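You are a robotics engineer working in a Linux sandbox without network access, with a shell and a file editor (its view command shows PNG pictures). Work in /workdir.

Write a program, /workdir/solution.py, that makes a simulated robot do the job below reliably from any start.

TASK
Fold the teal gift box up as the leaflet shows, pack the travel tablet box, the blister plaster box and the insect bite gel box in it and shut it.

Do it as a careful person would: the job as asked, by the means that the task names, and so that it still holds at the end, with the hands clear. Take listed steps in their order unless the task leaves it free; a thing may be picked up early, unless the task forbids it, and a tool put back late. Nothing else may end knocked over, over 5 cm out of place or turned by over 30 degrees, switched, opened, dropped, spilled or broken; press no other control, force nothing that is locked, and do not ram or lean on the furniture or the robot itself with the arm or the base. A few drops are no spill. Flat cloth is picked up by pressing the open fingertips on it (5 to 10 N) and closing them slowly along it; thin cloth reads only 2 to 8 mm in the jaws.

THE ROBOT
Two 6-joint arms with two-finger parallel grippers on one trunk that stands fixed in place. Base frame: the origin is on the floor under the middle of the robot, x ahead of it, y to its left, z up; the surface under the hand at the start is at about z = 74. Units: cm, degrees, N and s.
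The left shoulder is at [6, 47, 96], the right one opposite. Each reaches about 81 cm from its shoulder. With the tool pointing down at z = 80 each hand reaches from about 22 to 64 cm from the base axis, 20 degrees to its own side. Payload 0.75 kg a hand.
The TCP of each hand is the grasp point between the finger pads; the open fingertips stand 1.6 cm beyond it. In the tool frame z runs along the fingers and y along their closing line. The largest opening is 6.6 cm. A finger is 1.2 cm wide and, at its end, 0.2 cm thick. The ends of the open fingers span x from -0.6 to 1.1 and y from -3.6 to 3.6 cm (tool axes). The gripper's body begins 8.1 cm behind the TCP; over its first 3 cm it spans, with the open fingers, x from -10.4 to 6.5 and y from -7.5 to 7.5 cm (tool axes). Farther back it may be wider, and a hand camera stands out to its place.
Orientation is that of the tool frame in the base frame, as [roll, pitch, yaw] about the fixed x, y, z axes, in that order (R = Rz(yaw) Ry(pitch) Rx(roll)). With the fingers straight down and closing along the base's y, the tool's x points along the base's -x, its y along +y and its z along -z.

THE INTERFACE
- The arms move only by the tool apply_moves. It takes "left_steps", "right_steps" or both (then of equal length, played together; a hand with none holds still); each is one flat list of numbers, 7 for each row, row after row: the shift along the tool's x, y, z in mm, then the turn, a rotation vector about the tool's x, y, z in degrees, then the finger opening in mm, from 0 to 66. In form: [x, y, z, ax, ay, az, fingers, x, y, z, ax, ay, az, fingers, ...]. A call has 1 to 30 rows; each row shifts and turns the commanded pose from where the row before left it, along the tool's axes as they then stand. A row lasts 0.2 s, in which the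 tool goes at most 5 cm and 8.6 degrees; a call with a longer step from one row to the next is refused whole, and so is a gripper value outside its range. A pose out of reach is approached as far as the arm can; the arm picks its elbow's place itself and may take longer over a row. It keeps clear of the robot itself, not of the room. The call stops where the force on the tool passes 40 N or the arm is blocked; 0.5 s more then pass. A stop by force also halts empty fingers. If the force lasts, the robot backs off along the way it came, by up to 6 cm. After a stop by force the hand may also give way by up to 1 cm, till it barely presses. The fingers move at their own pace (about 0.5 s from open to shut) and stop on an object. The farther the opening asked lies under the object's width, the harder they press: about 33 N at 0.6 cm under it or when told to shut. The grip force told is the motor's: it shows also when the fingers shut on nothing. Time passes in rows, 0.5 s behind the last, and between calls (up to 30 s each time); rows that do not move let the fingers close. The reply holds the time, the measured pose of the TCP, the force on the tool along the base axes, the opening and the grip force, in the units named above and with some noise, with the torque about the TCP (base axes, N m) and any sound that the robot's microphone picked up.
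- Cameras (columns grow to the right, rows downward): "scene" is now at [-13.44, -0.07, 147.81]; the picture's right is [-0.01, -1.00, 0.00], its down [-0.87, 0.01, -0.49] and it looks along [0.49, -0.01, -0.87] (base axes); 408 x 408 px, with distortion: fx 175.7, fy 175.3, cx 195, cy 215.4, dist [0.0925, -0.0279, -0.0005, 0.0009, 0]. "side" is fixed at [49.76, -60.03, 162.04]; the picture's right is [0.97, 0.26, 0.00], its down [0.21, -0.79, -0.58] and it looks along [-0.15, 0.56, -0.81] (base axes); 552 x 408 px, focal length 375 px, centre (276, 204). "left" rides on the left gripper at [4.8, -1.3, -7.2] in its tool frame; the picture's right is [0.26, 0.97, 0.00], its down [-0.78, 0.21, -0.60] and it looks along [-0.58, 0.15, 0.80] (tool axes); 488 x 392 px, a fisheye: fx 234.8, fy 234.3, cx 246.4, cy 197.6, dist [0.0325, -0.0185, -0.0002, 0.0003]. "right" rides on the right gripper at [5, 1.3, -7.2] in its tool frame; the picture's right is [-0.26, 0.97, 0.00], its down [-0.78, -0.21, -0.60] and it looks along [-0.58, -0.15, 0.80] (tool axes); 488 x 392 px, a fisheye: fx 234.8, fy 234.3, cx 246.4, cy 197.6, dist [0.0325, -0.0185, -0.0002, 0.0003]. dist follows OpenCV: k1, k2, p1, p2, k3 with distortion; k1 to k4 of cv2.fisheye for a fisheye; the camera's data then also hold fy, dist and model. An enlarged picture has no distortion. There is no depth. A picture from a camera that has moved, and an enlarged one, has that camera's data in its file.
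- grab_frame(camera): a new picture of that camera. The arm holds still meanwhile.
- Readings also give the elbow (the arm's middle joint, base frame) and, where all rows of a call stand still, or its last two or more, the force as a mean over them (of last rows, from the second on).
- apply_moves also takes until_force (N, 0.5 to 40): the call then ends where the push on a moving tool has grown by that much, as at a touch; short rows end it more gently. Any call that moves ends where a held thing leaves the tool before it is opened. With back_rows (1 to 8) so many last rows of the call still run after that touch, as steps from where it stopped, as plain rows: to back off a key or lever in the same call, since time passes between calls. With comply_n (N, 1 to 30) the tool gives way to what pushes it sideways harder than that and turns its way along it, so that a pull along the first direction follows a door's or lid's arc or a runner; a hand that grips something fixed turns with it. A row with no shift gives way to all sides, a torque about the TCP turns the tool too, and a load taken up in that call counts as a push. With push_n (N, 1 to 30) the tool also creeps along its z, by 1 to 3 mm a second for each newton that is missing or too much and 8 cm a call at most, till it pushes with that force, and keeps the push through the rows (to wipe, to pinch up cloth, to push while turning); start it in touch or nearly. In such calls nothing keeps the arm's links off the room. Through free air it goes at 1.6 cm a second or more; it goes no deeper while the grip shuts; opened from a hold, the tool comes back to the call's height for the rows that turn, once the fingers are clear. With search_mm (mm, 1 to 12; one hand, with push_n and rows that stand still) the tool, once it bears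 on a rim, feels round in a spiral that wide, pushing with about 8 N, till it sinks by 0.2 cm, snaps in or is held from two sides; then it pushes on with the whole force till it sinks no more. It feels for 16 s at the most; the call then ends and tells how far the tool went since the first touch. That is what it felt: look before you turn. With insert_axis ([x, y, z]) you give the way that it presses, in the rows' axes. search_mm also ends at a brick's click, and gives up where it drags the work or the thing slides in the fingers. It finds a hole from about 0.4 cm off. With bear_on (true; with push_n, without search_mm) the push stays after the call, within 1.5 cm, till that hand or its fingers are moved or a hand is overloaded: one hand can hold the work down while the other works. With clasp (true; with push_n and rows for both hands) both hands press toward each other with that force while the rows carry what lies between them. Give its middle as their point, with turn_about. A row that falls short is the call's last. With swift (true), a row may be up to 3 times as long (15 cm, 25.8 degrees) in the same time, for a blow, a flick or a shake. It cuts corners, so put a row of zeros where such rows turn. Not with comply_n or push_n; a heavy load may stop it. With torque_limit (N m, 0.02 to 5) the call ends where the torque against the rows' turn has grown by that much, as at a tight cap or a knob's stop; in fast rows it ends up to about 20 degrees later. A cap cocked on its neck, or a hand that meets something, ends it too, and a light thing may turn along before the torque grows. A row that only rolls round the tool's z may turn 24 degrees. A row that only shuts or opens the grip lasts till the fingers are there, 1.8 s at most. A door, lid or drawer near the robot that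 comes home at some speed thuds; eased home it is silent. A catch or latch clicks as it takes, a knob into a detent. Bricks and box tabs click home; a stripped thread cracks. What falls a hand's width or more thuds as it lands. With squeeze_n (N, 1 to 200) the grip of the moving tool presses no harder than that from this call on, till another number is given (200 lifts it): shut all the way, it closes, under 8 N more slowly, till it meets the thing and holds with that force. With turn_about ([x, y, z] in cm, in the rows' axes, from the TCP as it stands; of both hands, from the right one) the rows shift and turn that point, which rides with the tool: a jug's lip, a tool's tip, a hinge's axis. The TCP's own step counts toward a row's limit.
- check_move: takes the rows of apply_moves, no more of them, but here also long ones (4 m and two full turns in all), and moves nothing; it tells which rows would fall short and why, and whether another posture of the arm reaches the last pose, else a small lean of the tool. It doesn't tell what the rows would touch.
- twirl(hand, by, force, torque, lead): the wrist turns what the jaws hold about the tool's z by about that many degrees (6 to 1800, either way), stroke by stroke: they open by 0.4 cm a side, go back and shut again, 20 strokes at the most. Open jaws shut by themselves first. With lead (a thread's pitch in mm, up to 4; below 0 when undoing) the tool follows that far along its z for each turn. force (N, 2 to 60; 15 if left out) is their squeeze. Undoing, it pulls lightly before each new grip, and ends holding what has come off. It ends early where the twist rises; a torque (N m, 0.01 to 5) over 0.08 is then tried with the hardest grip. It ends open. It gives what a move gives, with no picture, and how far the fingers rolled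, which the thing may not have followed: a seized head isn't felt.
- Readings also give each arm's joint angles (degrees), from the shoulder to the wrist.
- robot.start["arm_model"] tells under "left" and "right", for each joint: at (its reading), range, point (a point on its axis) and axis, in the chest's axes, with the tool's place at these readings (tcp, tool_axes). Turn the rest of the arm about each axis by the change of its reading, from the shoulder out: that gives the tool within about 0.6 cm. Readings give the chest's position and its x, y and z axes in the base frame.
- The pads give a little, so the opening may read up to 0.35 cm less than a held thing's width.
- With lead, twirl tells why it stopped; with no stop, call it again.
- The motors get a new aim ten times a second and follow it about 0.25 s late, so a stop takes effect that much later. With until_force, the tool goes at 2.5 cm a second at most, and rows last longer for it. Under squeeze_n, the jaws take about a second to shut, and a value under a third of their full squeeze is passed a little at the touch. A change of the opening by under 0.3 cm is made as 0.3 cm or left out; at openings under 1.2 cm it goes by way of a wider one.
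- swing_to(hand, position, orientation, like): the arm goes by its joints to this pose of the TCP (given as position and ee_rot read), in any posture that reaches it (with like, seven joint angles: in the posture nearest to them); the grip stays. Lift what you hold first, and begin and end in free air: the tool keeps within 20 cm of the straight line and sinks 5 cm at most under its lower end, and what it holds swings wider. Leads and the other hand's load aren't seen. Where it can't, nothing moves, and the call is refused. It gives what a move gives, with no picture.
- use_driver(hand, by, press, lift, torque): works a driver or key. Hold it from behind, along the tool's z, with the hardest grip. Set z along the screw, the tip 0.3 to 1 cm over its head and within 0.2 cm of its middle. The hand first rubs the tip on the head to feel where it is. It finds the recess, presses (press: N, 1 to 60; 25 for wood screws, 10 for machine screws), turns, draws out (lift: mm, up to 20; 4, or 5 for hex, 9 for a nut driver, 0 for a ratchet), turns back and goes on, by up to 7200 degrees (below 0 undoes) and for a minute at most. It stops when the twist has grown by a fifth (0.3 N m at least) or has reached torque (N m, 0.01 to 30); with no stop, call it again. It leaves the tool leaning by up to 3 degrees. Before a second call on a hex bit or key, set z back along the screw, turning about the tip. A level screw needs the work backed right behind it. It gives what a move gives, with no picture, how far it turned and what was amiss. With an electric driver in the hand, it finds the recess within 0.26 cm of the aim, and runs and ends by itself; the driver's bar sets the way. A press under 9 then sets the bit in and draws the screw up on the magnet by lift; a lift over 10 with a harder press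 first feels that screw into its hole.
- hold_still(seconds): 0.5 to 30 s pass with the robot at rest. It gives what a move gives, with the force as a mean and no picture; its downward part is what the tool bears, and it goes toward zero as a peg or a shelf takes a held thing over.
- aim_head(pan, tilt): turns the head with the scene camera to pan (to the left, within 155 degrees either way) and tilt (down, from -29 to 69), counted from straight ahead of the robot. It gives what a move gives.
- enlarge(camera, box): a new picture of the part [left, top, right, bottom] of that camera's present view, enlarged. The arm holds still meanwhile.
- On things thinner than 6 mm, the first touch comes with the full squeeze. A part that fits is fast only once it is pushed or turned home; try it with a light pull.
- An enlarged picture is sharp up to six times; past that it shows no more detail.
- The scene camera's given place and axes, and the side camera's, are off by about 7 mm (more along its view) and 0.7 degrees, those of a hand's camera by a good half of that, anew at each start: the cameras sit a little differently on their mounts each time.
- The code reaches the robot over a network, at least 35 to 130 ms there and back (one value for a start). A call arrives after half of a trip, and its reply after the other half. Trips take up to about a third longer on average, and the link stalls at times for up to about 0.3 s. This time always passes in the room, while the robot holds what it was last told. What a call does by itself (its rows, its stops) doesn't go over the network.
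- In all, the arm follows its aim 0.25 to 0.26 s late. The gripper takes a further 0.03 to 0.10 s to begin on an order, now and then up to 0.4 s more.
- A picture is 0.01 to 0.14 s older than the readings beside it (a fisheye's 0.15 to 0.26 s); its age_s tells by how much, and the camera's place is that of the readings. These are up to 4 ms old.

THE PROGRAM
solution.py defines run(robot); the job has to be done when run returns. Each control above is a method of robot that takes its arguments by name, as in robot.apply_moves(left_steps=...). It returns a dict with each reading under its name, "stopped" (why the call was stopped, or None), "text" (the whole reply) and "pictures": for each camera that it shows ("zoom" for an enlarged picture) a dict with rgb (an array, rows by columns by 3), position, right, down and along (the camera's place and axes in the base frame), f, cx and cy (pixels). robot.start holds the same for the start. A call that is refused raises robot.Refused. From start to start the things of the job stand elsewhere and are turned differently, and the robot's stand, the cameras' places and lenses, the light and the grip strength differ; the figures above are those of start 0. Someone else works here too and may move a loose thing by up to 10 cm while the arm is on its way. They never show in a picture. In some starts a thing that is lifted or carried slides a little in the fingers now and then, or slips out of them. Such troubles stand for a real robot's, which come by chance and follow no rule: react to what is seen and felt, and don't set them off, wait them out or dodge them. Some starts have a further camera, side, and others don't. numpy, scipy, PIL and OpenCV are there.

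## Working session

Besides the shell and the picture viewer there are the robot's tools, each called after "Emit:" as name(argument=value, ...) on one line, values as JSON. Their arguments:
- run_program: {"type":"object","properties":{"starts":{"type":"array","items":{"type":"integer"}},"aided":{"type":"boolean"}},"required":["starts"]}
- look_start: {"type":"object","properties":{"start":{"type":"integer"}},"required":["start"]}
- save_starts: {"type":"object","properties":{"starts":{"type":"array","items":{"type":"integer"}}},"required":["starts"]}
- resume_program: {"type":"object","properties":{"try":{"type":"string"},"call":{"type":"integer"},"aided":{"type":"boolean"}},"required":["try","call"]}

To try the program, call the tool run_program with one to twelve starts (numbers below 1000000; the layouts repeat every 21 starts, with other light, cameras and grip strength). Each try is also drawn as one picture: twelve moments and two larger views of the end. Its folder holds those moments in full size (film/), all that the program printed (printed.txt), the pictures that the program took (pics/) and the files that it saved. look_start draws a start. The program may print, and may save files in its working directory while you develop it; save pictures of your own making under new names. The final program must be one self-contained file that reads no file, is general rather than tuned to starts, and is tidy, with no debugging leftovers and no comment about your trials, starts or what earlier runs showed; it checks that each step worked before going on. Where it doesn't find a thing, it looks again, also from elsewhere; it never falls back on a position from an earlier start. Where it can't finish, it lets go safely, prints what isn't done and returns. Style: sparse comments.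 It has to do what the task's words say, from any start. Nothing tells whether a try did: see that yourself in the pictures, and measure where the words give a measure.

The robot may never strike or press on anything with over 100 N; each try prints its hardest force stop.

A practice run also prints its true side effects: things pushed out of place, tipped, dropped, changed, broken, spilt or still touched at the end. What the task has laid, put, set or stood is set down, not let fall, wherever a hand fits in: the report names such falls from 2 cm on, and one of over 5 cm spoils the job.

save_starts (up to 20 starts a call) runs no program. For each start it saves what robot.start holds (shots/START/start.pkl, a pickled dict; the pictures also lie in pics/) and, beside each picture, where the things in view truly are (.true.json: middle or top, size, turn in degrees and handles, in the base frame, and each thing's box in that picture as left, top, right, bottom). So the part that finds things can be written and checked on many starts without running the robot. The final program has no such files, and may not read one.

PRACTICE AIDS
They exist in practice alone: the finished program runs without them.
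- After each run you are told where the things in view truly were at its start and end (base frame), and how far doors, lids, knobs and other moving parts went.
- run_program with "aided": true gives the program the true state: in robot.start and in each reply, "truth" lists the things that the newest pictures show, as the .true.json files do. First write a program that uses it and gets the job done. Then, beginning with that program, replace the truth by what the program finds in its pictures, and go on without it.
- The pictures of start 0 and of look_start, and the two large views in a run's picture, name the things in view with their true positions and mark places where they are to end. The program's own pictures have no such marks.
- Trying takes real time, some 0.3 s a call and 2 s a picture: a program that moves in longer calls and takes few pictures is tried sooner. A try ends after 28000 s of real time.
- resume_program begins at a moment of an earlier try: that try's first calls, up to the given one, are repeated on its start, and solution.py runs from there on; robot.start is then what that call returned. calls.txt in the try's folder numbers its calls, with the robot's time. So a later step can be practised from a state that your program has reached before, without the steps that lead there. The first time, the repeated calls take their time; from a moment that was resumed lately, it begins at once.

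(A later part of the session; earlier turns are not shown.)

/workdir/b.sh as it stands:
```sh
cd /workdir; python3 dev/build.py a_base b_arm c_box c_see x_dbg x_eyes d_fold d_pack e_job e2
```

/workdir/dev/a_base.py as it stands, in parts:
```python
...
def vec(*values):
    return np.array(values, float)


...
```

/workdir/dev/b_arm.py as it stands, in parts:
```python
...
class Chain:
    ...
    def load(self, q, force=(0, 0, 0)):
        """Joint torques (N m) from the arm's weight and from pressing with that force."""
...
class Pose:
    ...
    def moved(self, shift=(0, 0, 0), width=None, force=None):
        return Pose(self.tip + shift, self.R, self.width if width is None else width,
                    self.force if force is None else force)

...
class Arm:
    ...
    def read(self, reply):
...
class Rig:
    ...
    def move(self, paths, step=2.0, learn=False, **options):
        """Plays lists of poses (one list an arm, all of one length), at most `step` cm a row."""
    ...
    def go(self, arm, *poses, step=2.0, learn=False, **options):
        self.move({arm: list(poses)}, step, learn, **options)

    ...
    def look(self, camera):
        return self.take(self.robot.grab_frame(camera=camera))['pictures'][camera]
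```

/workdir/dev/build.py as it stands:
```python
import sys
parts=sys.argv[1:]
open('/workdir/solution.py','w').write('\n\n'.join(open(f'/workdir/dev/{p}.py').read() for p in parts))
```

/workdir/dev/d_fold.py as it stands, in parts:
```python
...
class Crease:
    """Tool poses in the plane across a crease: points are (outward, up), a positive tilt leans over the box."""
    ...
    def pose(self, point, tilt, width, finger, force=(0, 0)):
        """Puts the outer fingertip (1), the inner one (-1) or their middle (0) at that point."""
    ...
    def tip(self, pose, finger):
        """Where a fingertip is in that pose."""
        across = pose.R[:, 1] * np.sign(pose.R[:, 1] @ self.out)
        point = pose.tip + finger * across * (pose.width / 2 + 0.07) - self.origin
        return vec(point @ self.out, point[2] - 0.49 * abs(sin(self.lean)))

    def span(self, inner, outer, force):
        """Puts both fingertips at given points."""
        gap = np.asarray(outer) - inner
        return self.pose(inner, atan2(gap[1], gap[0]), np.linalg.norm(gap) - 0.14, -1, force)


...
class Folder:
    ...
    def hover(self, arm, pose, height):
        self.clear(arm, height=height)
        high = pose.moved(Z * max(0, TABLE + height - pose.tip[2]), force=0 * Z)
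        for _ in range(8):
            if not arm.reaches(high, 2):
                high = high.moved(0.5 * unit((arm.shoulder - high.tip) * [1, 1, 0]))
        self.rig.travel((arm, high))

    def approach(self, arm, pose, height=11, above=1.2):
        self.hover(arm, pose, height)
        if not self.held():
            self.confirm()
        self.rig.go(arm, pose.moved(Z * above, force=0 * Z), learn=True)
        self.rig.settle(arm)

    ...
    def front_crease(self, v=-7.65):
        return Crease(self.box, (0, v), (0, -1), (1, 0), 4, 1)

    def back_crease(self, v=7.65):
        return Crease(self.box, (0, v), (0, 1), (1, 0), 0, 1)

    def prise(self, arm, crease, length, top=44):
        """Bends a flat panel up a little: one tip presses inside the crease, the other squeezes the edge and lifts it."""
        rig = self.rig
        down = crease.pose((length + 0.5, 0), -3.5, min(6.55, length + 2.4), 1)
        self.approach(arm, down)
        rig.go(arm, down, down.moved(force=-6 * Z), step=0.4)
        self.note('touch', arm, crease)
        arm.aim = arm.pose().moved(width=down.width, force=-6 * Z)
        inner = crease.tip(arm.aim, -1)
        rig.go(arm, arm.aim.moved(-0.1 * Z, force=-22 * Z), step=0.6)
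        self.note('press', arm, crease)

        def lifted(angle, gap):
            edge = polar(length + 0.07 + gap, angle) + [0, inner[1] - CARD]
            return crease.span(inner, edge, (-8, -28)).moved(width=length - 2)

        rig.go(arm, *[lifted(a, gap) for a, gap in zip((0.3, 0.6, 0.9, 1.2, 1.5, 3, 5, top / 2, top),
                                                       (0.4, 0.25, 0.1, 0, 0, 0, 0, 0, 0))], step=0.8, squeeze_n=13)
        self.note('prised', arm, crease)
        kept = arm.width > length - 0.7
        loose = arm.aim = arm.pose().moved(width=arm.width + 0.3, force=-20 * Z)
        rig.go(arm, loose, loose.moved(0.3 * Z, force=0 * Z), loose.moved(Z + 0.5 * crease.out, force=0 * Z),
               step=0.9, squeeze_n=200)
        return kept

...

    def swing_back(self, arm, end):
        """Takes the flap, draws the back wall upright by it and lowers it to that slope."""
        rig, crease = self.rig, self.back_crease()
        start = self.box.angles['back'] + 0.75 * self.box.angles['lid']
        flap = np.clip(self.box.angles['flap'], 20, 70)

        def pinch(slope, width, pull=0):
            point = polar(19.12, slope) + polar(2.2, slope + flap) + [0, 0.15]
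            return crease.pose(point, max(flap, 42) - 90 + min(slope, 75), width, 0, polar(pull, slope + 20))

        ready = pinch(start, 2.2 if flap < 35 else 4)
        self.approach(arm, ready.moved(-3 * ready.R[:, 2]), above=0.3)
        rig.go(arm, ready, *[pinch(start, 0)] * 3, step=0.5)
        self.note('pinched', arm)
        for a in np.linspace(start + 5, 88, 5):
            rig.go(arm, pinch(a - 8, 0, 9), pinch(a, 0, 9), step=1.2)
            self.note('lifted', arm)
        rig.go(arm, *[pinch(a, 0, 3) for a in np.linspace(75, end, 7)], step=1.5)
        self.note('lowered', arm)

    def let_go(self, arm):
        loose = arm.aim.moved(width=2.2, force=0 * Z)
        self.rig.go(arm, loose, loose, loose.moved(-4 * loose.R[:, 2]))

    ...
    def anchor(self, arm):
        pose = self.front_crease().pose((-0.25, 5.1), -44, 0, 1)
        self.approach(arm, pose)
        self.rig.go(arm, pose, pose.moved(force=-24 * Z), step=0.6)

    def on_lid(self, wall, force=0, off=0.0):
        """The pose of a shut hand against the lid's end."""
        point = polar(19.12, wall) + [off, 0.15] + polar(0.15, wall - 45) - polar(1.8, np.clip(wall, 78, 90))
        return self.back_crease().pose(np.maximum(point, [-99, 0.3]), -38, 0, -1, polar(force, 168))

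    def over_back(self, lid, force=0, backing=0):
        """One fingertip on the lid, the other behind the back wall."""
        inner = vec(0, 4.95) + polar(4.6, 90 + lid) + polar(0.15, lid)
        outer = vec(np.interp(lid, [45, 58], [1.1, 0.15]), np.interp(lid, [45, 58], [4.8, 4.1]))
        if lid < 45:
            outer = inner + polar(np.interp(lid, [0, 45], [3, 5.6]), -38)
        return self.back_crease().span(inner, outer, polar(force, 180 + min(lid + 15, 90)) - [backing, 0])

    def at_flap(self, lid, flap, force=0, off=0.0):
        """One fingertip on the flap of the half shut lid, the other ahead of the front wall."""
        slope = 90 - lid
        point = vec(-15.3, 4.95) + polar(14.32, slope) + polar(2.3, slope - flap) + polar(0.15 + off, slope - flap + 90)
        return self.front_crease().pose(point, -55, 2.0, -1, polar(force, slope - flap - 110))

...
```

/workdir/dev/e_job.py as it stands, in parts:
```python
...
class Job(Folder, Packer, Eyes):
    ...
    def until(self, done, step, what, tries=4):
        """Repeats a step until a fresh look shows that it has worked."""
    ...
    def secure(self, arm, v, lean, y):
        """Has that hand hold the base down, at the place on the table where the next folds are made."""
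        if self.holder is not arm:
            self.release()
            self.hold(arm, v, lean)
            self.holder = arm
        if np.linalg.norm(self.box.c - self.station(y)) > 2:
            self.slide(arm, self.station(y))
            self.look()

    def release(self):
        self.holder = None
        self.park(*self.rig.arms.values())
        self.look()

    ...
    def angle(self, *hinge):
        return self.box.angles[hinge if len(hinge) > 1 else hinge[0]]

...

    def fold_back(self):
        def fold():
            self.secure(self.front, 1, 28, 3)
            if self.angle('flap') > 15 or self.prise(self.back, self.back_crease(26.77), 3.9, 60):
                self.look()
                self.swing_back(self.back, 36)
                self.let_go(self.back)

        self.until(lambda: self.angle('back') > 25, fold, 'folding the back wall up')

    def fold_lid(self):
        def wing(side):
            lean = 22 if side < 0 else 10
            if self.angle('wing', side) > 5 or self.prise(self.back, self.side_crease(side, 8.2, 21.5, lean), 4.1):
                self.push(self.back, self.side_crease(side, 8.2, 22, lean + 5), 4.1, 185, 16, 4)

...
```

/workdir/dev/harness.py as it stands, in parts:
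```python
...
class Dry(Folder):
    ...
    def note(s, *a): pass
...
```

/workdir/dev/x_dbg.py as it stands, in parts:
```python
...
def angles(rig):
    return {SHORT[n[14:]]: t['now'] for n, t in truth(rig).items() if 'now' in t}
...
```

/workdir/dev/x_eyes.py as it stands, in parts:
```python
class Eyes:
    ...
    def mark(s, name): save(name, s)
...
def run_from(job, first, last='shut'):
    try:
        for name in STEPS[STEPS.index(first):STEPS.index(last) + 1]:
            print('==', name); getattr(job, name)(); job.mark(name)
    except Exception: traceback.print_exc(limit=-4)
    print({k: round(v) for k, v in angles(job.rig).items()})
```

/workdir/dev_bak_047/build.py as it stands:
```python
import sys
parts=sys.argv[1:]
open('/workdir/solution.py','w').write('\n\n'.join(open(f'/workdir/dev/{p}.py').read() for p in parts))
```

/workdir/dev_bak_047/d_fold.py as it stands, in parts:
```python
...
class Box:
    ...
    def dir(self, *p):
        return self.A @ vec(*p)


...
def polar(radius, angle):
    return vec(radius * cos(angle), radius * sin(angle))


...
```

```bash
cd /workdir && python3 - <<'EOF'
p='dev/d_fold.py'; s=open(p).read()
s=s.replace("""    def back_crease(self, v=7.65):
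        return Crease(self.box, (0, v), (0, 1), (1, 0), 0, 1)""","""    def back_crease(self, v=7.65, lean=0):
        return Crease(self.box, (0, v), (0, 1), (1, 0), lean, 1)""")
a=s.index("    def swing_back("); b=s.index("    def let_go(")
s=s[:a]+'''    def swing_back(self, arm, top, end):
        """Takes the flap, draws the back wall up by it and lowers it again to where it will rest."""
        rig = self.rig
        start = self.box.angles['back'] + 0.75 * self.box.angles['lid']
        flap = np.clip(self.box.angles['flap'], 20, 70)

        def pinch(slope, width, pull=0):
            tilt = min(max(flap, 42) - 90 + slope, 18)
            point = polar(19.12, slope) + polar(2.2, tilt + 90 if slope > start else slope + flap) + [0, 0.15]
            crease = self.back_crease(lean=np.interp(slope, [35, 88], [0, 30]))
            return crease.pose(point, tilt, width, 0, polar(pull, slope + 20))

        ready = pinch(start, 2.2 if flap < 35 else 4)
        self.approach(arm, ready.moved(-3 * ready.R[:, 2]), above=0.3)
        rig.go(arm, ready, *[pinch(start, 0)] * 3, step=0.5)
        self.note('pinched', arm)
        rig.go(arm, *[pinch(a, 0, 9) for a in np.linspace(start + 4, top, 10)], step=1.2)
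        self.note('lifted', arm)
        rig.go(arm, *[pinch(a, 0, 3) for a in np.linspace(top, end, 7)], step=1.5)
        self.note('lowered', arm)

'''+s[b:]
open(p,'w').write(s)
p='dev/e_job.py'; s=open(p).read()
s=s.replace("self.swing_back(self.back, 36)","self.swing_back(self.back, 87, 36)")
s=s.replace("3.9, 60):\n                self.look()\n","3.9, 56):\n                self.look()\n")
s=s.replace("""        self.release()

    def inside""","""        self.release()
        self.mark('bent')
        self.until(lambda: self.angle('back') > 25, self.raise_lid, 'raising the lid again')

    def raise_lid(self):
        self.anchor(self.front)
        self.swing_back(self.back, 80, 33)
        self.let_go(self.back)

    def inside""")
open(p,'w').write(s)
EOF
sh b.sh
```

```text
(no output)
```

Emit:
resume_program(try="051_start2", call=252, aided=true)

```text
start 2: the program ran to its end; ended at 1223 s after 356 calls; force stops 1, the hardest at 40 N; side effects: none; picture: runs/053_start2/film.png
truly, at the start (base frame, cm): teal gift box middle [46.1, -2.9, 74.1], turned -172.0 degrees; travel tablet box middle [46.4, 24.7, 74.9], turned -97.0 degrees; teal gift box inside top [46.1, -3.1, 74.3], turned -172.0 degrees; blister plaster box middle [56.5, 35.1, 74.8], turned 12.0 degrees; insect bite gel box middle [62.9, -39.7, 75.0], turned 103.0 degrees; teal gift box inner wall middle [43.9, 12.4, 74.1], turned to 0.0 degrees (shut 90.0, open 0.0); teal gift box wall top middle [44.3, 9.8, 74.1], turned to -0.0 degrees (shut 90.0, open 0.0); teal gift box front wall middle [44.7, 7.1, 74.1], turned to -0.0 degrees (shut 90.0, open 0.0); teal gift box right front ear middle [33.7, 5.7, 74.1], turned to -0.0 degrees (shut 90.0,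 open 0.0); teal gift box left front ear middle [55.6, 8.8, 74.1], turned to -0.0 degrees (shut 90.0, open 0.0); teal gift box right back ear middle [36.5, -14.4, 74.1], turned to 0.0 degrees (shut 90.0, open 0.0); teal gift box right side middle [35.1, -4.4, 74.1], turned to 0.0 degrees (shut 90.0, open 0.0); teal gift box right lid wing middle [38.9, -24.0, 74.1], turned to 0.0 degrees (shut 90.0, open 0.0); teal gift box back wall middle [47.4, -12.9, 74.1], turned to -0.0 degrees (shut 90.0, open 0.0); teal gift box left side middle [57.0, -1.4, 74.1], turned to 0.0 degrees (shut 90.0, open 0.0); teal gift box lid middle [48.8, -22.4, 74.1], turned to 0.0 degrees (shut 90.0, open 0.0)
truly, at the end (base frame, cm): teal gift box middle [45.8, 5.5, 74.1], turned 179.0 degrees; travel tablet box middle [40.2, 5.3, 75.2], turned -89.0 degrees; teal gift box inside top [45.8, 5.3, 74.3], turned 179.0 degrees; blister plaster box middle [50.9, 5.0, 75.1], turned -90.0 degrees; insect bite gel box middle [45.5, 4.9, 75.3], turned -91.0 degrees; teal gift box wall top middle [45.9, 12.9, 79.0], turned to 84.6 degrees (shut 90.0, open 0.0); teal gift box front wall middle [45.9, 13.2, 76.6], turned to 89.4 degrees (shut 90.0, open 0.0); teal gift box inner wall middle [45.9, 12.5, 76.6], turned to 94.5 degrees (shut 90.0, open 0.0); teal gift box lid middle [45.6, -3.2, 84.8], turned to 53.4 degrees (shut 90.0, open 0.0); teal gift box right side middle [37.2, 5.6, 76.6], turned to 91.6 degrees (shut 90.0, open 0.0); teal gift box right lid wing middle [37.4, -1.2, 84.6], turned to 89.9 degrees (shut 90.0, open 0.0); teal gift box lid flap middle [45.7, 0.2, 92.9], turned to 37.1 degrees (shut 90.0, open 0.0); teal gift box back wall middle [45.6, -3.6, 76.1], turned to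 51.8 degrees (shut 90.0, open 0.0); teal gift box right back ear middle [39.8, -1.7, 76.5], turned to 89.3 degrees (shut 90.0, open 0.0); teal gift box left lid wing middle [53.9, -1.5, 84.6], turned to 89.4 degrees (shut 90.0, open 0.0); teal gift box left side middle [54.4, 5.4, 76.6], turned to 91.3 degrees (shut 90.0, open 0.0)
truly, parts that move: teal gift box inner wall turns from 90 (shut) to 0 (open) degrees: 0 at the start, 0 to 97.9 on the way, 94.5 at the end; teal gift box wall top turns from 90 (shut) to 0 (open) degrees: -0 at the start, -0 to 84.6 on the way, 84.6 at the end; teal gift box front wall turns from 90 (shut) to 0 (open) degrees: -0 at the start, -0 to 90.6 on the way, 89.4 at the end; teal gift box right front ear turns from 90 (shut) to 0 (open) degrees: -0 at the start, -0 to 90.8 on the way, 89.6 at the end; teal gift box left front ear turns from 90 (shut) to 0 (open) degrees: -0 at the start, -0 to -0 on the way, -0 at the end; teal gift box right back ear turns from 90 (shut) to 0 (open) degrees: 0 at the start, 0 to 108.9 on the way, 89.3 at the end; teal gift box right side turns from 90 (shut) to 0 (open) degrees: 0 at the start, 0 to 91.6 on the way, 91.6 at the end; teal gift box right lid wing turns from 90 (shut) to 0 (open) degrees: 0 at the start, 0 to 172 on the way, 89.9 at the end
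0 0.0 0.0] F=[-11 -10   0] e=[ 0.3  -0.35  0.07]
lowered  BW=84 FW=91 IW=96 LID=69 WT=83 lbe=90 lw=91 rbe=90 rw=91 box[-1.1 -1.0 4.2] (-3.21,6.90)(0.87,3.84) w=4.97 g=0 F=[-7 -6  4]
f60 55   FL=51 FW=89 LID=72 lbe=89 rbe=89 box[-1.0 -1.0 3.9] (-1.35,11.29)(-0.14,9.55) w=1.99 g=0 F=[-11   7   5]
f63 75   BW=85 FL=55 LID=76 box[-1.1 -0.5 4.2] (-1.15,9.98)(0.07,8.23) w=1.99 g=0 F=[-11   8   5]
f68 92   FL=69 LID=79 box[-1.2 -0.5 5.0] (-1.38,8.60)(-0.15,6.82) w=2.02 g=0 F=[-10   9   5]
f73 100  LID=82 box[-1.3 -0.1 4.2] (-1.22,7.72)(-0.04,5.98) w=1.97 g=0 F=[-10  12   9]
f76 102  FL=68 FW=90 box[-1.5 0.0 4.1] (-1.14,7.43)(0.03,5.68) w=1.97 g=0 F=[-10  14  12]
f79 102  BW=90 FL=66 LID=81 box[-1.7 0.3 3.9] (-0.69,6.80)(0.46,5.06) w=1.94 g=0 F=[-14  11  14]
down     BW=89 FL=41 FW=89 LID=86 box[-1.4 -0.2 2.3] F=[-13 -14   6] e=[ 0.32  0.01 -0.17]
look50   BW=52 LID=53 lbe=89 rbe=89 box[0.0 0.0 0.0]
look51    box[0.0 0.0 0.0]
up        box[0.0 0.1 -0.0] F=[-12 -11   0] e=[ 0.38 -0.39  0.21]
lowered  BW=80 FW=91 LID=60 lbe=106 lw=89 rbe=109 rw=90 box[-0.7 -0.7 2.9] (-3.72,8.83)(0.47,5.50) w=5.21 g=3 F=[ -7 -10  11]
f60 55   FW=89 LID=61 lbe=92 rbe=91 box[-0.7 -0.8 2.7] (-1.40,11.27)(-0.16,9.50) w=2.02 g=0 F=[-12   6   5]
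f63 75   BW=81 LID=61 box[-0.7 -0.8 2.7] (-1.65,10.01)(-0.42,8.24) w=2.02 g=0 F=[-11   6   5]
f68 92   BW=83 FL=47 LID=64 lbe=90 box[-0.7 -0.8 2.7] (-2.01,8.25)(-0.81,6.52) w=1.97 g=0 F=[-14   9   5]
f73 100  FL=56 LID=66 lbe=89 rbe=89 box[-0.7 -0.8 2.4] (-1.98,7.06)(-0.80,5.35) w=1.94 g=0 F=[-10  10   4]
f76 102  FL=58 box[-0.8 -0.8 1.8] (-2.01,6.75)(-0.86,5.07) w=1.9 g=0 F=[-14   9   8]
f79 102  FL=59 FW=90 IW=95 WT=84 box[-0.9 -0.7 1.9] (-2.04,6.64)(-0.98,5.04) w=1.78 g=0 F=[-17  12  15]
down     BW=86 FL=31 FW=89 LID=78 box[-0.9 -0.9 1.5] F=[-12 -14   9] e=[-0.08 -0.15  0.64]
look52   BW=52 FL=37 LID=53 box[0.0 0.0 0.0]
Traceback (most recent call last):
  File "solution.py", line 660, in run_from
    print('==', name); getattr(job, name)(); job.mark(name)
                       ~~~~~~~~~~~~~~~~~~^^
  File "solution.py", line 1280, in shut
    self.until(lambda: self.angle('back') + self.angle('lid') > 168, lower, 'tucking the lid in')
    ~~~~~~~~~~^^^^^^^^^^^^^^^^^^^^^^^^^^^^^^^^^^^^^^^^^^^^^^^^^^^^^^^^^^^^^^^^^^^^^^^^^^^^^^^^^^^
  File "solution.py", line 1119, in until
    raise Failed(what)
<run_path>.Failed: tucking the lid in
{'WT': 85, 'FW': 89, 'IW': 94, 'LID': 53, 'RS': 92, 'rw': 90, 'FL': 37, 'BW': 52, 'rbe': 89, 'lw': 89, 'LS': 91}
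```

```bash
cd /workdir && cut -c1-140 runs/053_start2/printed.txt | head -45
```

```text
== fold_back
look23    box[0.0 0.0 0.0]
look24    box[0.0 0.0 0.0]
touch     box[-0.0 0.0 -0.0] (-2.08,0.48)(4.60,0.09) w=6.55 g=1 F=[-3 -2 15]
press     box[-0.0 0.0 -0.0] (-1.97,0.43)(4.64,0.06) w=6.48 g=0 F=[ 4  4 25]
prised   FL=40 box[-0.0 -0.0 0.1] (-0.10,0.41)(2.94,2.68) w=3.65 g=10 F=[-13 -23  14]
look25   FL=15 box[0.0 0.0 0.0]
pinched  FL=19 box[-0.0 -0.1 0.1] F=[-13 -11  17] e=[-0.3   0.59  0.1 ]
lifted   BW=70 FL=18 LID=20 box[-0.0 -0.0 0.4] F=[-11 -23  -6] e=[-0.19  0.3   0.23]
lowered  BW=23 FL=40 LID=15 box[-0.0 -0.0 0.4] F=[12  7 -1] e=[-0.14  0.16  0.26]
look26   BW=25 FL=20 LID=8 box[0.0 0.0 0.0]
CHECKPOINT fold_back call 288
== fold_lid
laid     BW=-0 LID=-0 box[0.0 -0.0 -0.1] F=[-1  0 24] e=[0.33 0.54 0.04]
over     BW=3 box[0.0 0.0 0.1] tilt 3 F=[-14  17   7] e=[-0.16  0.01  0.24]
lidheld  lbe=90 box[-0.0 0.0 0.0] tilt 3 F=[ 2  0 10] e=[-0.08 -0.03 -0.13]
look27    box[0.0 0.0 0.0] tilt 3
CHECKPOINT laid call 296
touch     box[-0.0 0.0 -0.0] tilt 3 (-1.72,0.70)(4.83,0.26) w=6.43 g=0 F=[-21 -11  17]
press     box[-0.0 0.0 -0.0] tilt 3 (-1.82,0.70)(4.80,0.24) w=6.5 g=0 F=[-11  -5  23]
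prised   BW=4 lw=8 box[-0.5 0.2 -3.6] tilt 4 (-0.01,0.37)(2.02,1.40) w=2.14 g=0 F=[11 -2  2]
look28    box[0.0 0.0 0.0] tilt 4
pushed   LID=2 lw=172 box[-0.5 0.2 -3.5] tilt 7 (-5.93,0.97)(-1.98,0.79) w=3.82 g=0 F=[-6 -5 30]
look29   lw=93 box[0.0 0.0 0.0] tilt 7
touch     box[0.0 0.0 0.0] tilt 7 (-2.07,0.30)(4.49,-0.09) w=6.43 g=0 F=[-3 -4 14]
press     box[-0.0 -0.0 0.2] tilt 7 (-1.98,0.28)(4.58,-0.12) w=6.43 g=0 F=[ 0  4 22]
prised   rw=39 box[-0.0 -0.0 0.2] tilt 7 (-0.87,0.36)(3.12,2.45) w=4.37 g=10 F=[-15  -4  19]
STOP stopped in row 19 (right hand): the force on the tool passed its limit at 40 N (the readings are from after the stop); the commanded po
look30   rw=38 box[0.0 0.0 0.0] tilt 6
pushed   rw=172 box[0.1 0.0 0.1] tilt 6 (-6.96,0.92)(-2.72,0.72) w=4.1 g=4 F=[-16 -13  32]
look31   rw=94 box[0.0 0.0 0.0] tilt 6
pushed   FL=96 LID=1 box[0.0 0.0 0.3] tilt 7 (-3.36,3.36)(-0.32,2.98) w=2.93 g=2 F=[ -8 -11   3]
look32   FL=48 box[0.0 0.0 0.0] tilt 8
look33   LID=4 box[0.0 0.0 0.0]
CHECKPOINT bent call 361
look34    box[0.0 0.0 0.0]
pinched  FL=47 box[-0.0 0.0 -0.0] F=[-9 -4  6] e=[-0.05 -0.02 -0.  ]
lifted   FL=26 FW=91 LID=17 rfe=91 box[-0.0 0.1 -0.2] tilt 3 F=[ -3 -11  -2] e=[-0.02  0.33  0.42]
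lowered  FL=46 FW=90 LID=9 rfe=90 box[-0.1 0.0 0.1] F=[11  8 -2] e=[-0.   -0.09  0.1 ]
look35   BW=20 LID=7 box[0.0 0.0 0.0]
look36    box[0.0 0.0 0.0]
pinched  FL=45 LID=6 box[-0.1 0.0 0.0] F=[3 0 6] e=[-0.11 -0.07 -0.13]
lifted   FL=26 FW=90 LID=16 rfe=91 box[-0.0 0.1 -0.6] tilt 3 F=[ -9 -21  -5] e=[-0.03  0.48  0.37]
lowered  FL=44 FW=90 LID=7 rfe=90 box[-0.0 -0.0 -0.1] tilt 1 F=[13  9 -2] e=[-0.05 -0.18  0.24]
look37   BW=22 box[0.0 0.0 0.0]
```

```bash
cd /workdir && cut -c1-150 runs/053_start2/printed.txt | sed -n 46,115p
```

```text
look38    box[0.0 0.0 0.0]
pinched  FL=44 box[-0.0 0.0 -0.2] F=[1 0 4] e=[-0.01 -0.13 -0.24]
lifted   FL=25 FW=91 LID=15 rfe=91 box[-0.0 0.1 -0.2] tilt 3 F=[-10 -21  -5] e=[-0.01  0.22  0.25]
lowered  FL=42 FW=90 LID=7 rfe=90 box[-0.1 0.1 -0.2] tilt 1 F=[10  8 -3] e=[-0.03 -0.15  0.31]
look39    box[0.0 0.0 0.0]
look40    box[0.0 0.0 0.0]
pinched   box[-0.0 0.0 -0.1] F=[-1 -1  5] e=[ 0.19 -0.14 -0.14]
lifted   FL=26 FW=91 LID=15 rfe=91 box[-0.1 0.0 -0.0] tilt 3 F=[ -9 -22  -6] e=[0.11 0.21 0.27]
lowered  FL=41 FW=89 LID=7 rfe=90 box[-0.1 0.0 0.0] tilt 1 F=[2 2 5] e=[ 0.06 -0.07  0.01]
look41   BW=25 box[0.0 0.0 0.0]
CHECKPOINT fold_lid call 434
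== pack
picked w=3.89 g=8.7  box[0.0 0.0 0.0] F=[2 1 0] e=[-0.08 -0.19  0.04]
put       box[0.0 0.0 0.0] F=[-7  7  6] e=[-0.29 -0.07 -0.  ]
look42    box[0.0 0.0 0.0]
picked w=4.08 g=9.2  box[0.0 0.0 0.0] F=[-13   4   6] e=[-0.17 -0.19  0.17]
put       box[-0.0 0.0 0.0] F=[-12  12   5] e=[-0.15  0.04  0.15]
look43    box[0.0 0.0 0.0]
picked w=2.9 g=9.4  box[0.0 0.0 0.0] F=[1 0 6] e=[-0.09  0.05  0.11]
put       box[-0.0 -0.0 0.1] F=[-13 -17   9] e=[ 0.07  0.02 -0.27]
look44    box[0.0 0.0 0.0]
CHECKPOINT pack call 503
== shut
look45    box[0.0 0.0 0.0]
up       BW=77 FL=42 LID=18 box[0.0 -0.0 -0.2] F=[-12 -11  -1] e=[ 0.12 -0.38  0.27]
lowered  BW=90 LID=62 lbe=90 box[-0.0 -0.0 -0.1] (-3.97,7.00)(0.27,3.79) w=5.18 g=0 F=[-10 -12   5]
f60 55   FL=55 LID=65 box[0.0 -0.1 -0.3] (-0.75,11.26)(0.46,9.53) w=1.97 g=0 F=[-9  7  5]
f63 75   FL=65 LID=68 box[0.0 0.0 -0.2] (-0.83,9.89)(0.37,8.16) w=1.97 g=0 F=[-9  7  5]
f68 92   BW=88 FL=74 LID=74 box[-0.0 -0.0 -0.0] (-1.14,8.57)(0.06,6.83) w=1.97 g=0 F=[-11  11   6]
f73 100  BW=86 FL=69 LID=81 lbe=89 rbe=89 box[-0.3 0.2 0.4] (-0.98,7.39)(0.18,5.69) w=1.92 g=0 F=[-12  13   8]
f76 102  FL=68 FW=90 LID=82 box[-0.5 0.3 0.0] (-0.96,7.12)(0.18,5.41) w=1.92 g=0 F=[-14  16  12]
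f79 102  BW=90 FL=66 LID=81 box[-0.7 0.5 -0.4] (-0.59,6.59)(0.55,4.88) w=1.92 g=0 F=[-13  14  12]
down     BW=88 FL=42 FW=90 LID=87 box[-0.2 -0.2 -1.5] F=[-12 -12   5] e=[ 0.14 -0.13 -0.17]
look46   BW=51 FL=42 LID=50 lbe=89 rbe=89 box[0.0 0.0 0.0]
look47    box[0.0 0.0 0.0]
up       BW=53 box[-0.0 0.0 0.0] F=[-11 -10   0] e=[ 0.28 -0.43  0.22]
lowered  BW=87 FL=46 LID=68 LS=91 lbe=92 rbe=91 box[-0.2 -0.1 0.8] (-4.61,8.62)(-0.53,5.40) w=5.06 g=0 F=[-11 -11  15]
f60 55   BW=86 FW=90 LID=81 lbe=89 rbe=89 box[-0.2 -0.1 0.8] (-0.68,11.17)(0.56,9.38) w=2.04 g=0 F=[-10   7   4]
f63 75   BW=88 LID=82 box[-0.2 -0.1 0.8] (-0.94,9.84)(0.31,8.06) w=2.04 g=0 F=[-9  6  4]
f68 92   LID=83 box[-0.2 -0.1 0.8] (-1.44,8.40)(-0.21,6.61) w=2.04 g=0 F=[-10   7   5]
f73 100  BW=87 LID=87 box[-0.3 0.0 0.3] (-1.52,7.58)(-0.30,5.79) w=2.02 g=0 F=[-12   9  10]
f76 102  FL=42 box[-0.4 0.1 -0.4] (-1.40,7.40)(-0.23,5.64) w=1.97 g=0 F=[-15  11  14]
f79 102  FL=40 box[-0.6 0.3 -1.0] (-1.33,7.32)(-0.23,5.60) w=1.9 g=0 F=[-14  10  20]
down     FL=38 box[-0.6 0.3 -0.9] F=[ -9 -10  12] e=[-0.19 -0.58  1.07]
look48   BW=52 LID=53 RS=91 box[0.0 0.0 0.0]
look49    box[0.0 0.0 0.0]
up        box[-0.0 0.0 0.0] F=[-11 -10   0] e=[ 0.3  -0.35  0.07]
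lowered  BW=84 FW=91 IW=96 LID=69 WT=83 lbe=90 lw=91 rbe=90 rw=91 box[-1.1 -1.0 4.2] (-3.21,6.90)(0.87,3.84) w=4.97 g=0 F=[-7 -6  4]
f60 55   FL=51 FW=89 LID=72 lbe=89 rbe=89 box[-1.0 -1.0 3.9] (-1.35,11.29)(-0.14,9.55) w=1.99 g=0 F=[-11   7   5]
f63 75   BW=85 FL=55 LID=76 box[-1.1 -0.5 4.2] (-1.15,9.98)(0.07,8.23) w=1.99 g=0 F=[-11   8   5]
f68 92   FL=69 LID=79 box[-1.2 -0.5 5.0] (-1.38,8.60)(-0.15,6.82) w=2.02 g=0 F=[-10   9   5]
f73 100  LID=82 box[-1.3 -0.1 4.2] (-1.22,7.72)(-0.04,5.98) w=1.97 g=0 F=[-10  12   9]
f76 102  FL=68 FW=90 box[-1.5 0.0 4.1] (-1.14,7.43)(0.03,5.68) w=1.97 g=0 F=[-10  14  12]
f79 102  BW=90 FL=66 LID=81 box[-1.7 0.3 3.9] (-0.69,6.80)(0.46,5.06) w=1.94 g=0 F=[-14  11  14]
down     BW=89 FL=41 FW=89 LID=86 box[-1.4 -0.2 2.3] F=[-13 -14   6] e=[ 0.32  0.01 -0.17]
look50   BW=52 LID=53 lbe=89 rbe=89 box[0.0 0.0 0.0]
look51    box[0.0 0.0 0.0]
up        box[0.0 0.1 -0.0] F=[-12 -11   0] e=[ 0.38 -0.39  0.21]
lowered  BW=80 FW=91 LID=60 lbe=106 lw=89 rbe=109 rw=90 box[-0.7 -0.7 2.9] (-3.72,8.83)(0.47,5.50) w=5.21 g=3 F=[ -7 -10  11]
f60 55   FW=89 LID=61 lbe=92 rbe=91 box[-0.7 -0.8 2.7] (-1.40,11.27)(-0.16,9.50) w=2.02 g=0 F=[-12   6   5]
f63 75   BW=81 LID=61 box[-0.7 -0.8 2.7] (-1.65,10.01)(-0.42,8.24) w=2.02 g=0 F=[-11   6   5]
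f68 92   BW=83 FL=47 LID=64 lbe=90 box[-0.7 -0.8 2.7] (-2.01,8.25)(-0.81,6.52) w=1.97 g=0 F=[-14   9   5]
f73 100  FL=56 LID=66 lbe=89 rbe=89 box[-0.7 -0.8 2.4] (-1.98,7.06)(-0.80,5.35) w=1.94 g=0 F=[-10  10   4]
f76 102  FL=58 box[-0.8 -0.8 1.8] (-2.01,6.75)(-0.86,5.07) w=1.9 g=0 F=[-14   9   8]
f79 102  FL=59 FW=90 IW=95 WT=84 box[-0.9 -0.7 1.9] (-2.04,6.64)(-0.98,5.04) w=1.78 g=0 F=[-17  12  15]
down     BW=86 FL=31 FW=89 LID=78 box[-0.9 -0.9 1.5] F=[-12 -14   9] e=[-0.08 -0.15  0.64]
look52   BW=52 FL=37 LID=53 box[0.0 0.0 0.0]
Traceback (most recent call last):
  File "solution.py", line 660, in run_from
    print('==', name); getattr(job, name)(); job.mark(name)
```

View /workdir/runs/053_start2/film.png

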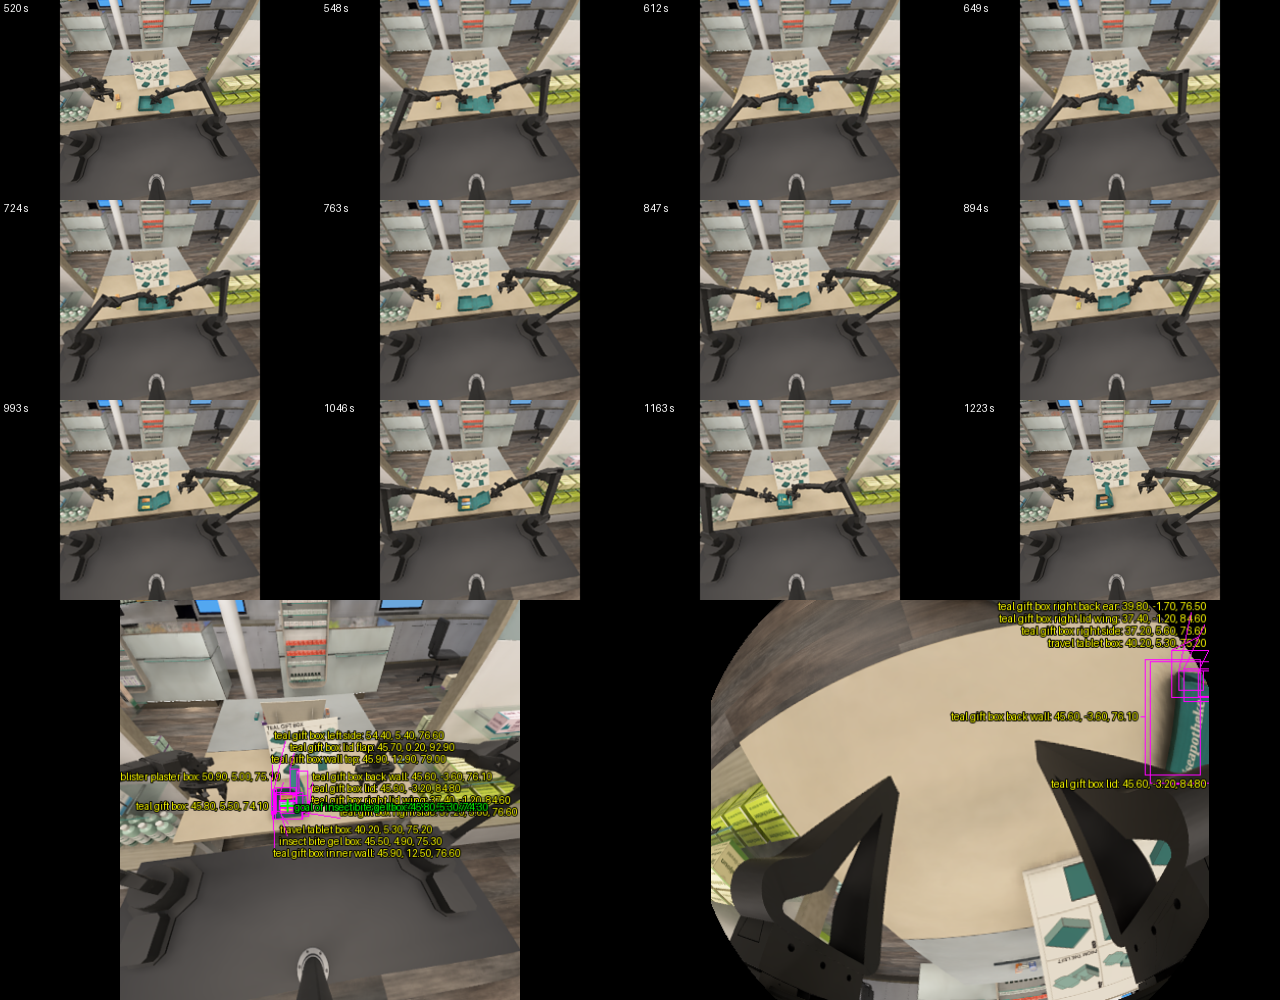

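```bash
cd /workdir && python3 - <<'EOF'
p='dev/d_fold.py'; s=open(p).read()
s=s.replace("def prise(self, arm, crease, length, top=44):","def prise(self, arm, crease, length, top=38):")
s=s.replace("return crease.span(inner, edge, (-8, -28)).moved(width=length - 2)","return crease.span(inner, edge, (-8, -28)).moved(width=length - 0.85)")
s=s.replace("kept = arm.width > length - 0.7","kept = arm.width > length - 0.55")
a=s.index("    def at_flap(")
s=s[:a]+'''    def at_flap(self, slope, flap, force=0, off=0.0):
        """The pose of a shut hand on the flap, near its edge, with the lid that much above level."""
        hinge = vec(-15.3, 0.15) + polar(4.8, 180 - min(self.box.angles['back'], 90))
        point = hinge + polar(14.32, slope) + polar(2.9, slope - flap) + polar(0.25 + off, slope - flap + 90)
        return self.front_crease().pose(point, -55, 0, 0, polar(force, slope - flap - 90))

    def lower_lid(self):
        """Raises the back wall and brings the lid over until its wings are inside."""
        rig, arm = self.rig, self.back
        wall, lid = self.box.angles['back'], self.box.angles['lid']
        if wall + lid < 86:
            self.hover(arm, self.on_lid(wall + lid - 4, 0, 4.5), 16)
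            rig.go(arm, self.on_lid(wall + lid - 4, 0, 4.5), self.on_lid(wall + lid - 4, 0, 1.5))
            rig.go(arm, *[self.on_lid(a, 3) for a in np.linspace(wall + lid, 90, 7)], step=1.2)
            self.note('up', arm)
            rig.go(arm, self.over_back(0, 5), step=1.2)
            rig.go(arm, *[self.over_back(a, 5) for a in (20, 40, 50)], step=0.7)
        else:
            def behind(angle, off, force):
                return self.back_crease().pose(polar(4.8, angle) + [off, -0.5], -38, 0, -1, (-force, 0))

            self.hover(arm, behind(wall, 5, 0), 11)
            rig.go(arm, behind(wall, 3, 0), behind(wall, 1, 0))
            rig.go(arm, *[behind(a, 0.1, 5) for a in np.linspace(wall, 90, 5)], step=0.6)
            self.note('behind', arm)
        rig.go(arm, self.over_back(58, 4, 2), step=0.7)
        self.note('lowered', arm, self.back_crease())

    def tuck_flap(self):
        """Bends the flap in with one hand, which also takes the lid down, while the other backs the box up."""
        rig, front, back = self.rig, self.front, self.back
        out = self.box.dir(0, -1, 0)
        rig.go(front, front.aim.moved(force=0 * Z), front.aim.moved(4 * out + Z, force=0 * Z))
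        self.look()
        slope, flap = 180 - self.box.angles['back'] - self.box.angles['lid'], self.box.angles['flap']
        near = self.at_flap(slope, flap, 0, 1.5)
        rig.go(front, near.moved(3 * out), near, learn=True)
        self.box.angles['back'] = 90
        for lid, bend, force in ((slope, flap, 0), (slope - 3, 0.55 * flap + 45, 4), (slope - 6, 90, 7), (22, 103, 9)):
            rig.move({front: [self.at_flap(lid, bend, force)], back: [self.over_back(58, 0, 2 + 0.8 * force)]}, 0.5)
            self.note(f'f{lid:.0f} {bend:.0f}', front, self.front_crease())
        miss = 0
        for height in (6.6, 6.0, 5.25):
            gap = 15.3 + self.front_crease().tip(front.pose(), 0)[0] + self.back_crease().tip(back.pose(), 1)[0]
            miss = np.clip(miss + (height < 6.5) * (gap - 14.15), -1, 1.5)
            rig.go(front, self.front_crease().pose((-1.3 - miss, height), -55, 0, 0, (-9, -2)), step=0.3)
            self.note(f'h{height} {gap:.2f}', front, self.front_crease())
        rig.go(back, self.over_back(77, 7, 7), step=0.4)
        self.note('taken', back, self.back_crease())
        rig.move({front: [front.aim.moved(2 * out + 0.7 * Z, force=0 * Z)], back: [self.over_back(80, 10)]}, 0.4)
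        self.note('down', back)
        rim = self.front_crease().pose((-1.6, 5.2), -25, 0, 0)
        rig.go(front, front.aim.moved(6 * Z), rim.moved(5 * Z))
        rig.go(front, rim, rim.moved(force=-14 * Z), step=0.4)
        self.note('rim', front, self.front_crease())
        rig.go(back, back.aim.moved(force=0 * Z), back.aim.moved(-out + Z, force=0 * Z), step=0.4)

    def press_rim(self):
        """Presses the lid's edge down flush with the front wall."""
        pose = self.front_crease().pose((-0.6, 5.05), 0, 1.8, 1)
        self.approach(self.front, pose, above=2.5)
        self.rig.go(self.front, pose, pose.moved(force=-26 * Z), step=0.4)
        self.note('rim', self.front, self.front_crease())
'''
open(p,'w').write(s)
p='dev/e_job.py'; s=open(p).read()
s=s.replace("self.until(lambda: self.angle('back') > 25, fold,","self.until(self.lid_raised, fold,")
s=s.replace("self.until(lambda: self.angle('back') > 25, self.raise_lid,","self.until(self.lid_raised, self.raise_lid,")
s=s.replace("    def fold_back(self):","    def lid_raised(self):\n        return self.angle('back') + self.angle('lid') > 21\n\n    def fold_back(self):")
s=s.replace("4.1, 185, 16, 4)","4.1, 183, 12, 4)")
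open(p,'w').write(s)
EOF
cat > dev/e2.py <<'EOF'
def run(robot):
    job = load('053_start2/pack', robot)
    run_from(job, 'shut')
EOF
sh b.sh
```

```text
(no output)
```

Emit:
resume_program(try="053_start2", call=503, aided=true)

```text
start 2: the program ran to its end; ended at 1211 s after 94 calls; force stops 2, the hardest at 40 N; side effects: travel box on the floor; picture: runs/054_start2/film.png
truly, at the start (base frame, cm): teal gift box middle [46.1, -2.9, 74.1], turned -172.0 degrees; travel tablet box middle [46.4, 24.7, 74.9], turned -97.0 degrees; teal gift box inside top [46.1, -3.1, 74.3], turned -172.0 degrees; blister plaster box middle [56.5, 35.1, 74.8], turned 12.0 degrees; insect bite gel box middle [62.9, -39.7, 75.0], turned 103.0 degrees; teal gift box inner wall middle [43.9, 12.4, 74.1], turned to 0.0 degrees (shut 90.0, open 0.0); teal gift box wall top middle [44.3, 9.8, 74.1], turned to -0.0 degrees (shut 90.0, open 0.0); teal gift box front wall middle [44.7, 7.1, 74.1], turned to -0.0 degrees (shut 90.0, open 0.0); teal gift box right front ear middle [33.7, 5.7, 74.1], turned to -0.0 degrees (shut 90.0, open 0.0); teal gift box left front ear middle [55.6, 8.8, 74.1], turned to -0.0 degrees (shut 90.0, open 0.0); teal gift box right back ear middle [36.5, -14.4, 74.1], turned to 0.0 degrees (shut 90.0, open 0.0); teal gift box right side middle [35.1, -4.4, 74.1], turned to 0.0 degrees (shut 90.0, open 0.0); teal gift box right lid wing middle [38.9, -24.0, 74.1], turned to 0.0 degrees (shut 90.0, open 0.0); teal gift box back wall middle [47.4, -12.9, 74.1], turned to -0.0 degrees (shut 90.0, open 0.0); teal gift box left side middle [57.0, -1.4, 74.1], turned to 0.0 degrees (shut 90.0, open 0.0); teal gift box lid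 middle [48.8, -22.4, 74.1], turned to 0.0 degrees (shut 90.0, open 0.0)
truly, at the end (base frame, cm): teal gift box middle [24.0, 29.8, 0.1], turned -90.0 degrees; travel tablet box middle [27.0, 24.4, 1.2], turned 14.0 degrees; teal gift box inside top [24.2, 29.8, 0.3], turned -90.0 degrees; blister plaster box middle [27.1, 32.5, 1.1], turned 1.0 degrees; insect bite gel box middle [26.3, 28.4, 1.3], turned 7.0 degrees
truly, parts that move: teal gift box inner wall turns from 90 (shut) to 0 (open) degrees: 0 at the start, 0 to 97.9 on the way, 59.8 at the end; teal gift box wall top turns from 90 (shut) to 0 (open) degrees: -0 at the start, -0 to 92.4 on the way, 32.3 at the end; teal gift box front wall turns from 90 (shut) to 0 (open) degrees: -0 at the start, -0 to 91.4 on the way, 91.3 at the end; teal gift box right front ear turns from 90 (shut) to 0 (open) degrees: -0 at the start, -0 to 115.1 on the way, 110.3 at the end; teal gift box left front ear turns from 90 (shut) to 0 (open) degrees: -0 at the start, -0 to -0 on the way, -0 at the end; teal gift box right back ear turns from 90 (shut) to 0 (open) degrees: 0 at the start, 0 to 91 on the way, 89 at the end; teal gift box right side turns from 90 (shut) to 0 (open) degrees: 0 at the start, 0 to 89.7 on the way, 86.9 at the end; teal gift box right lid wing turns from 90 (shut) to 0 (open) degrees: 0 at the start, 0 to 172 on the way, 91.6 at the end
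=91 box[1.3 -4.8 6.8] tilt 11 (0.98,7.00)(4.87,3.68) w=4.99 g=0 F=[-10  -9   2]
look49    box[0.0 0.0 0.0] tilt 11
f61 -50  BW=61 LID=23 box[1.0 -4.9 6.8] tilt 13 (-14.58,20.15)(-14.50,20.04) w=0.0 g=26 F=[12 -8 -4]
f58 18   LID=43 box[1.0 -4.9 6.8] tilt 13 (-10.47,18.67)(-10.38,18.55) w=0.0 g=26 F=[12 -8 -5]
f55 90   LID=45 box[1.5 -5.0 7.7] tilt 13 (-9.76,15.23)(-9.68,15.12) w=0.0 g=26 F=[ 3 -2  5]
f22 103  BW=62 box[1.5 -5.1 8.2] tilt 13 (-7.07,7.95)(-6.99,7.84) w=0.0 g=26 F=[ 3 -3  5]
h6.6 13.20  box[1.5 -5.1 8.2] tilt 14 (-7.06,7.18)(-6.98,7.07) w=0.0 g=26 F=[0 1 4]
h6.0 13.22  box[1.5 -5.1 8.0] tilt 14 (-6.10,6.28)(-6.02,6.16) w=0.0 g=26 F=[ 3 -3  4]
h5.25 14.16  box[1.5 -5.1 8.0] tilt 14 (-5.93,5.40)(-5.85,5.28) w=0.0 g=26 F=[-10   3   6]
taken    BW=84 LID=48 box[1.5 -4.7 9.2] tilt 7 (-0.13,6.29)(4.54,4.19) w=5.02 g=0 F=[-14 -16   2]
down     BW=90 LID=49 box[1.5 -4.1 10.2] tilt 5 F=[-14 -17   2] e=[ 0.07  0.06 -0.3 ]
rim      BW=63 LID=47 box[1.8 -6.3 9.3] (-7.75,4.42)(-7.62,4.36) w=0.0 g=25 F=[ 3 -1  3]
look50   FL=-46 LID=51 box[0.0 0.0 0.0]
look51    box[0.0 0.0 0.0]
behind   BW=89 LID=52 box[-0.0 -0.0 0.1] F=[-12 -16   5] e=[-0.3  -0.13  0.64]
lowered  BW=84 LID=63 box[-0.1 -0.4 -0.0] (-3.45,7.53)(0.49,4.16) w=5.04 g=0 F=[-15 -17   3]
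look52   BW=65 LID=58 lbe=88 rbe=88 box[0.0 0.0 0.0] tilt 4
f57 -46  BW=89 FL=-28 FW=55 IW=60 LID=79 WT=52 lbe=90 rw=92 box[-0.1 -2.2 2.9] tilt 83 (-10.67,19.54)(-10.59,19.42) w=0.0 g=28 F=[11 -5 -5]
f54 20   BW=84 FL=-35 FW=67 LID=70 WT=53 rbe=89 box[0.0 -4.5 5.5] tilt 70 (-9.04,18.09)(-8.96,17.98) w=0.0 g=27 F=[11 -4 -3]
f51 90   FL=-39 FW=91 LID=66 WT=33 rfe=112 box[-0.1 -5.1 1.1] tilt 66 (-9.41,16.00)(-9.33,15.88) w=0.0 g=27 F=[ 2  0 23]
STOP stopped in row 6 (left hand): the force on the tool passed its limit at 40 N (the readings are from after the stop); the commanded pose is now the measured one rfe=115 box[-0.1 -5.0 1.6] tilt 67
look53    box[0.0 0.0 0.0]
look54    box[0.0 0.0 0.0]
Traceback (most recent call last):
  File "solution.py", line 1305, in lower
    self.lower_lid()
    ~~~~~~~~~~~~~~^^
  File "solution.py", line 1002, in lower_lid
    self.hover(arm, behind(wall, 5, 0), 11)
    ~~~~~~~~~~^^^^^^^^^^^^^^^^^^^^^^^^^^^^^
  File "solution.py", line 733, in hover
    self.rig.travel((arm, high))
    ~~~~~~~~~~~~~~~^^^^^^^^^^^^^
  File "solution.py", line 306, in travel
    raise Failed('a pose is out of reach of the %s arm' % arm.name)
<run_path>.Failed: a pose is out of reach of the right arm
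{}
```

```bash
cd /workdir && cut -c1-150 runs/054_start2/printed.txt | head -24
```

```text
== shut
look45    box[0.0 0.0 0.0]
up       BW=77 FL=42 LID=18 box[0.0 0.0 0.0] F=[-12 -10  -1] e=[ 0.08 -0.34  0.24]
lowered  BW=90 LID=59 lbe=90 box[-0.0 -0.0 0.0] (-4.05,7.36)(-0.00,3.91) w=5.18 g=0 F=[-10 -12   6]
look46   LID=56 box[0.0 0.0 0.0]
f34 42   FL=45 LID=54 box[0.0 -0.4 0.2] (-1.00,13.05)(-0.92,12.94) w=0.0 g=25 F=[4 0 4]
f31 68   FL=64 LID=60 box[-0.1 -0.1 0.4] (-0.68,10.78)(-0.60,10.67) w=0.0 g=26 F=[5 0 5]
f28 90   BW=89 FL=88 LID=64 box[-0.1 -0.1 0.4] (-1.24,9.34)(-1.16,9.22) w=0.0 g=26 F=[-10   9   6]
f22 103  FL=49 LID=52 box[-0.0 -0.6 0.4] (-2.44,7.87)(-2.36,7.75) w=0.0 g=26 F=[-10   7   5]
h6.6 13.16  box[-0.0 -0.6 0.4] (-2.22,6.90)(-2.14,6.78) w=0.0 g=26 F=[-11   6   5]
h6.0 13.38  box[-0.0 -0.6 0.4] (-1.49,6.29)(-1.41,6.18) w=0.0 g=26 F=[ 4 -3  4]
h5.25 14.11  box[-0.0 -0.6 0.4] (-1.44,5.49)(-1.36,5.38) w=0.0 g=26 F=[-11   5   6]
taken    BW=90 FL=46 LID=62 box[-0.2 -1.1 0.4] (-3.99,7.05)(0.61,4.94) w=4.92 g=0 F=[-12 -16   9]
down     BW=86 FL=28 LID=77 lbe=89 rbe=89 box[-0.2 -1.1 0.4] F=[ -9 -10   6] e=[-0.04 -0.37  0.41]
rim      BW=88 FL=-91 LID=95 lw=92 rw=92 box[-0.3 0.1 0.7] (-0.96,4.92)(-0.83,4.86) w=0.0 g=26 F=[ 9  0 12]
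look47   BW=52 FL=-50 LID=56 RS=90 rbe=88 box[0.0 0.0 0.0]
look48   LS=90 lbe=89 box[0.0 0.0 0.0]
behind   BW=90 LID=56 lbe=90 rbe=90 box[-0.0 0.0 0.1] F=[-13 -13   4] e=[-0.1  -0.1  -0.04]
lowered  BW=64 IW=87 LID=55 WT=92 lbe=92 rbe=91 box[1.3 -4.8 6.8] tilt 11 (0.98,7.00)(4.87,3.68) w=4.99 g=0 F=[-10  -9   2]
look49    box[0.0 0.0 0.0] tilt 11
f61 -50  BW=61 LID=23 box[1.0 -4.9 6.8] tilt 13 (-14.58,20.15)(-14.50,20.04) w=0.0 g=26 F=[12 -8 -4]
f58 18   LID=43 box[1.0 -4.9 6.8] tilt 13 (-10.47,18.67)(-10.38,18.55) w=0.0 g=26 F=[12 -8 -5]
f55 90   LID=45 box[1.5 -5.0 7.7] tilt 13 (-9.76,15.23)(-9.68,15.12) w=0.0 g=26 F=[ 3 -2  5]
f22 103  BW=62 box[1.5 -5.1 8.2] tilt 13 (-7.07,7.95)(-6.99,7.84) w=0.0 g=26 F=[ 3 -3  5]
```

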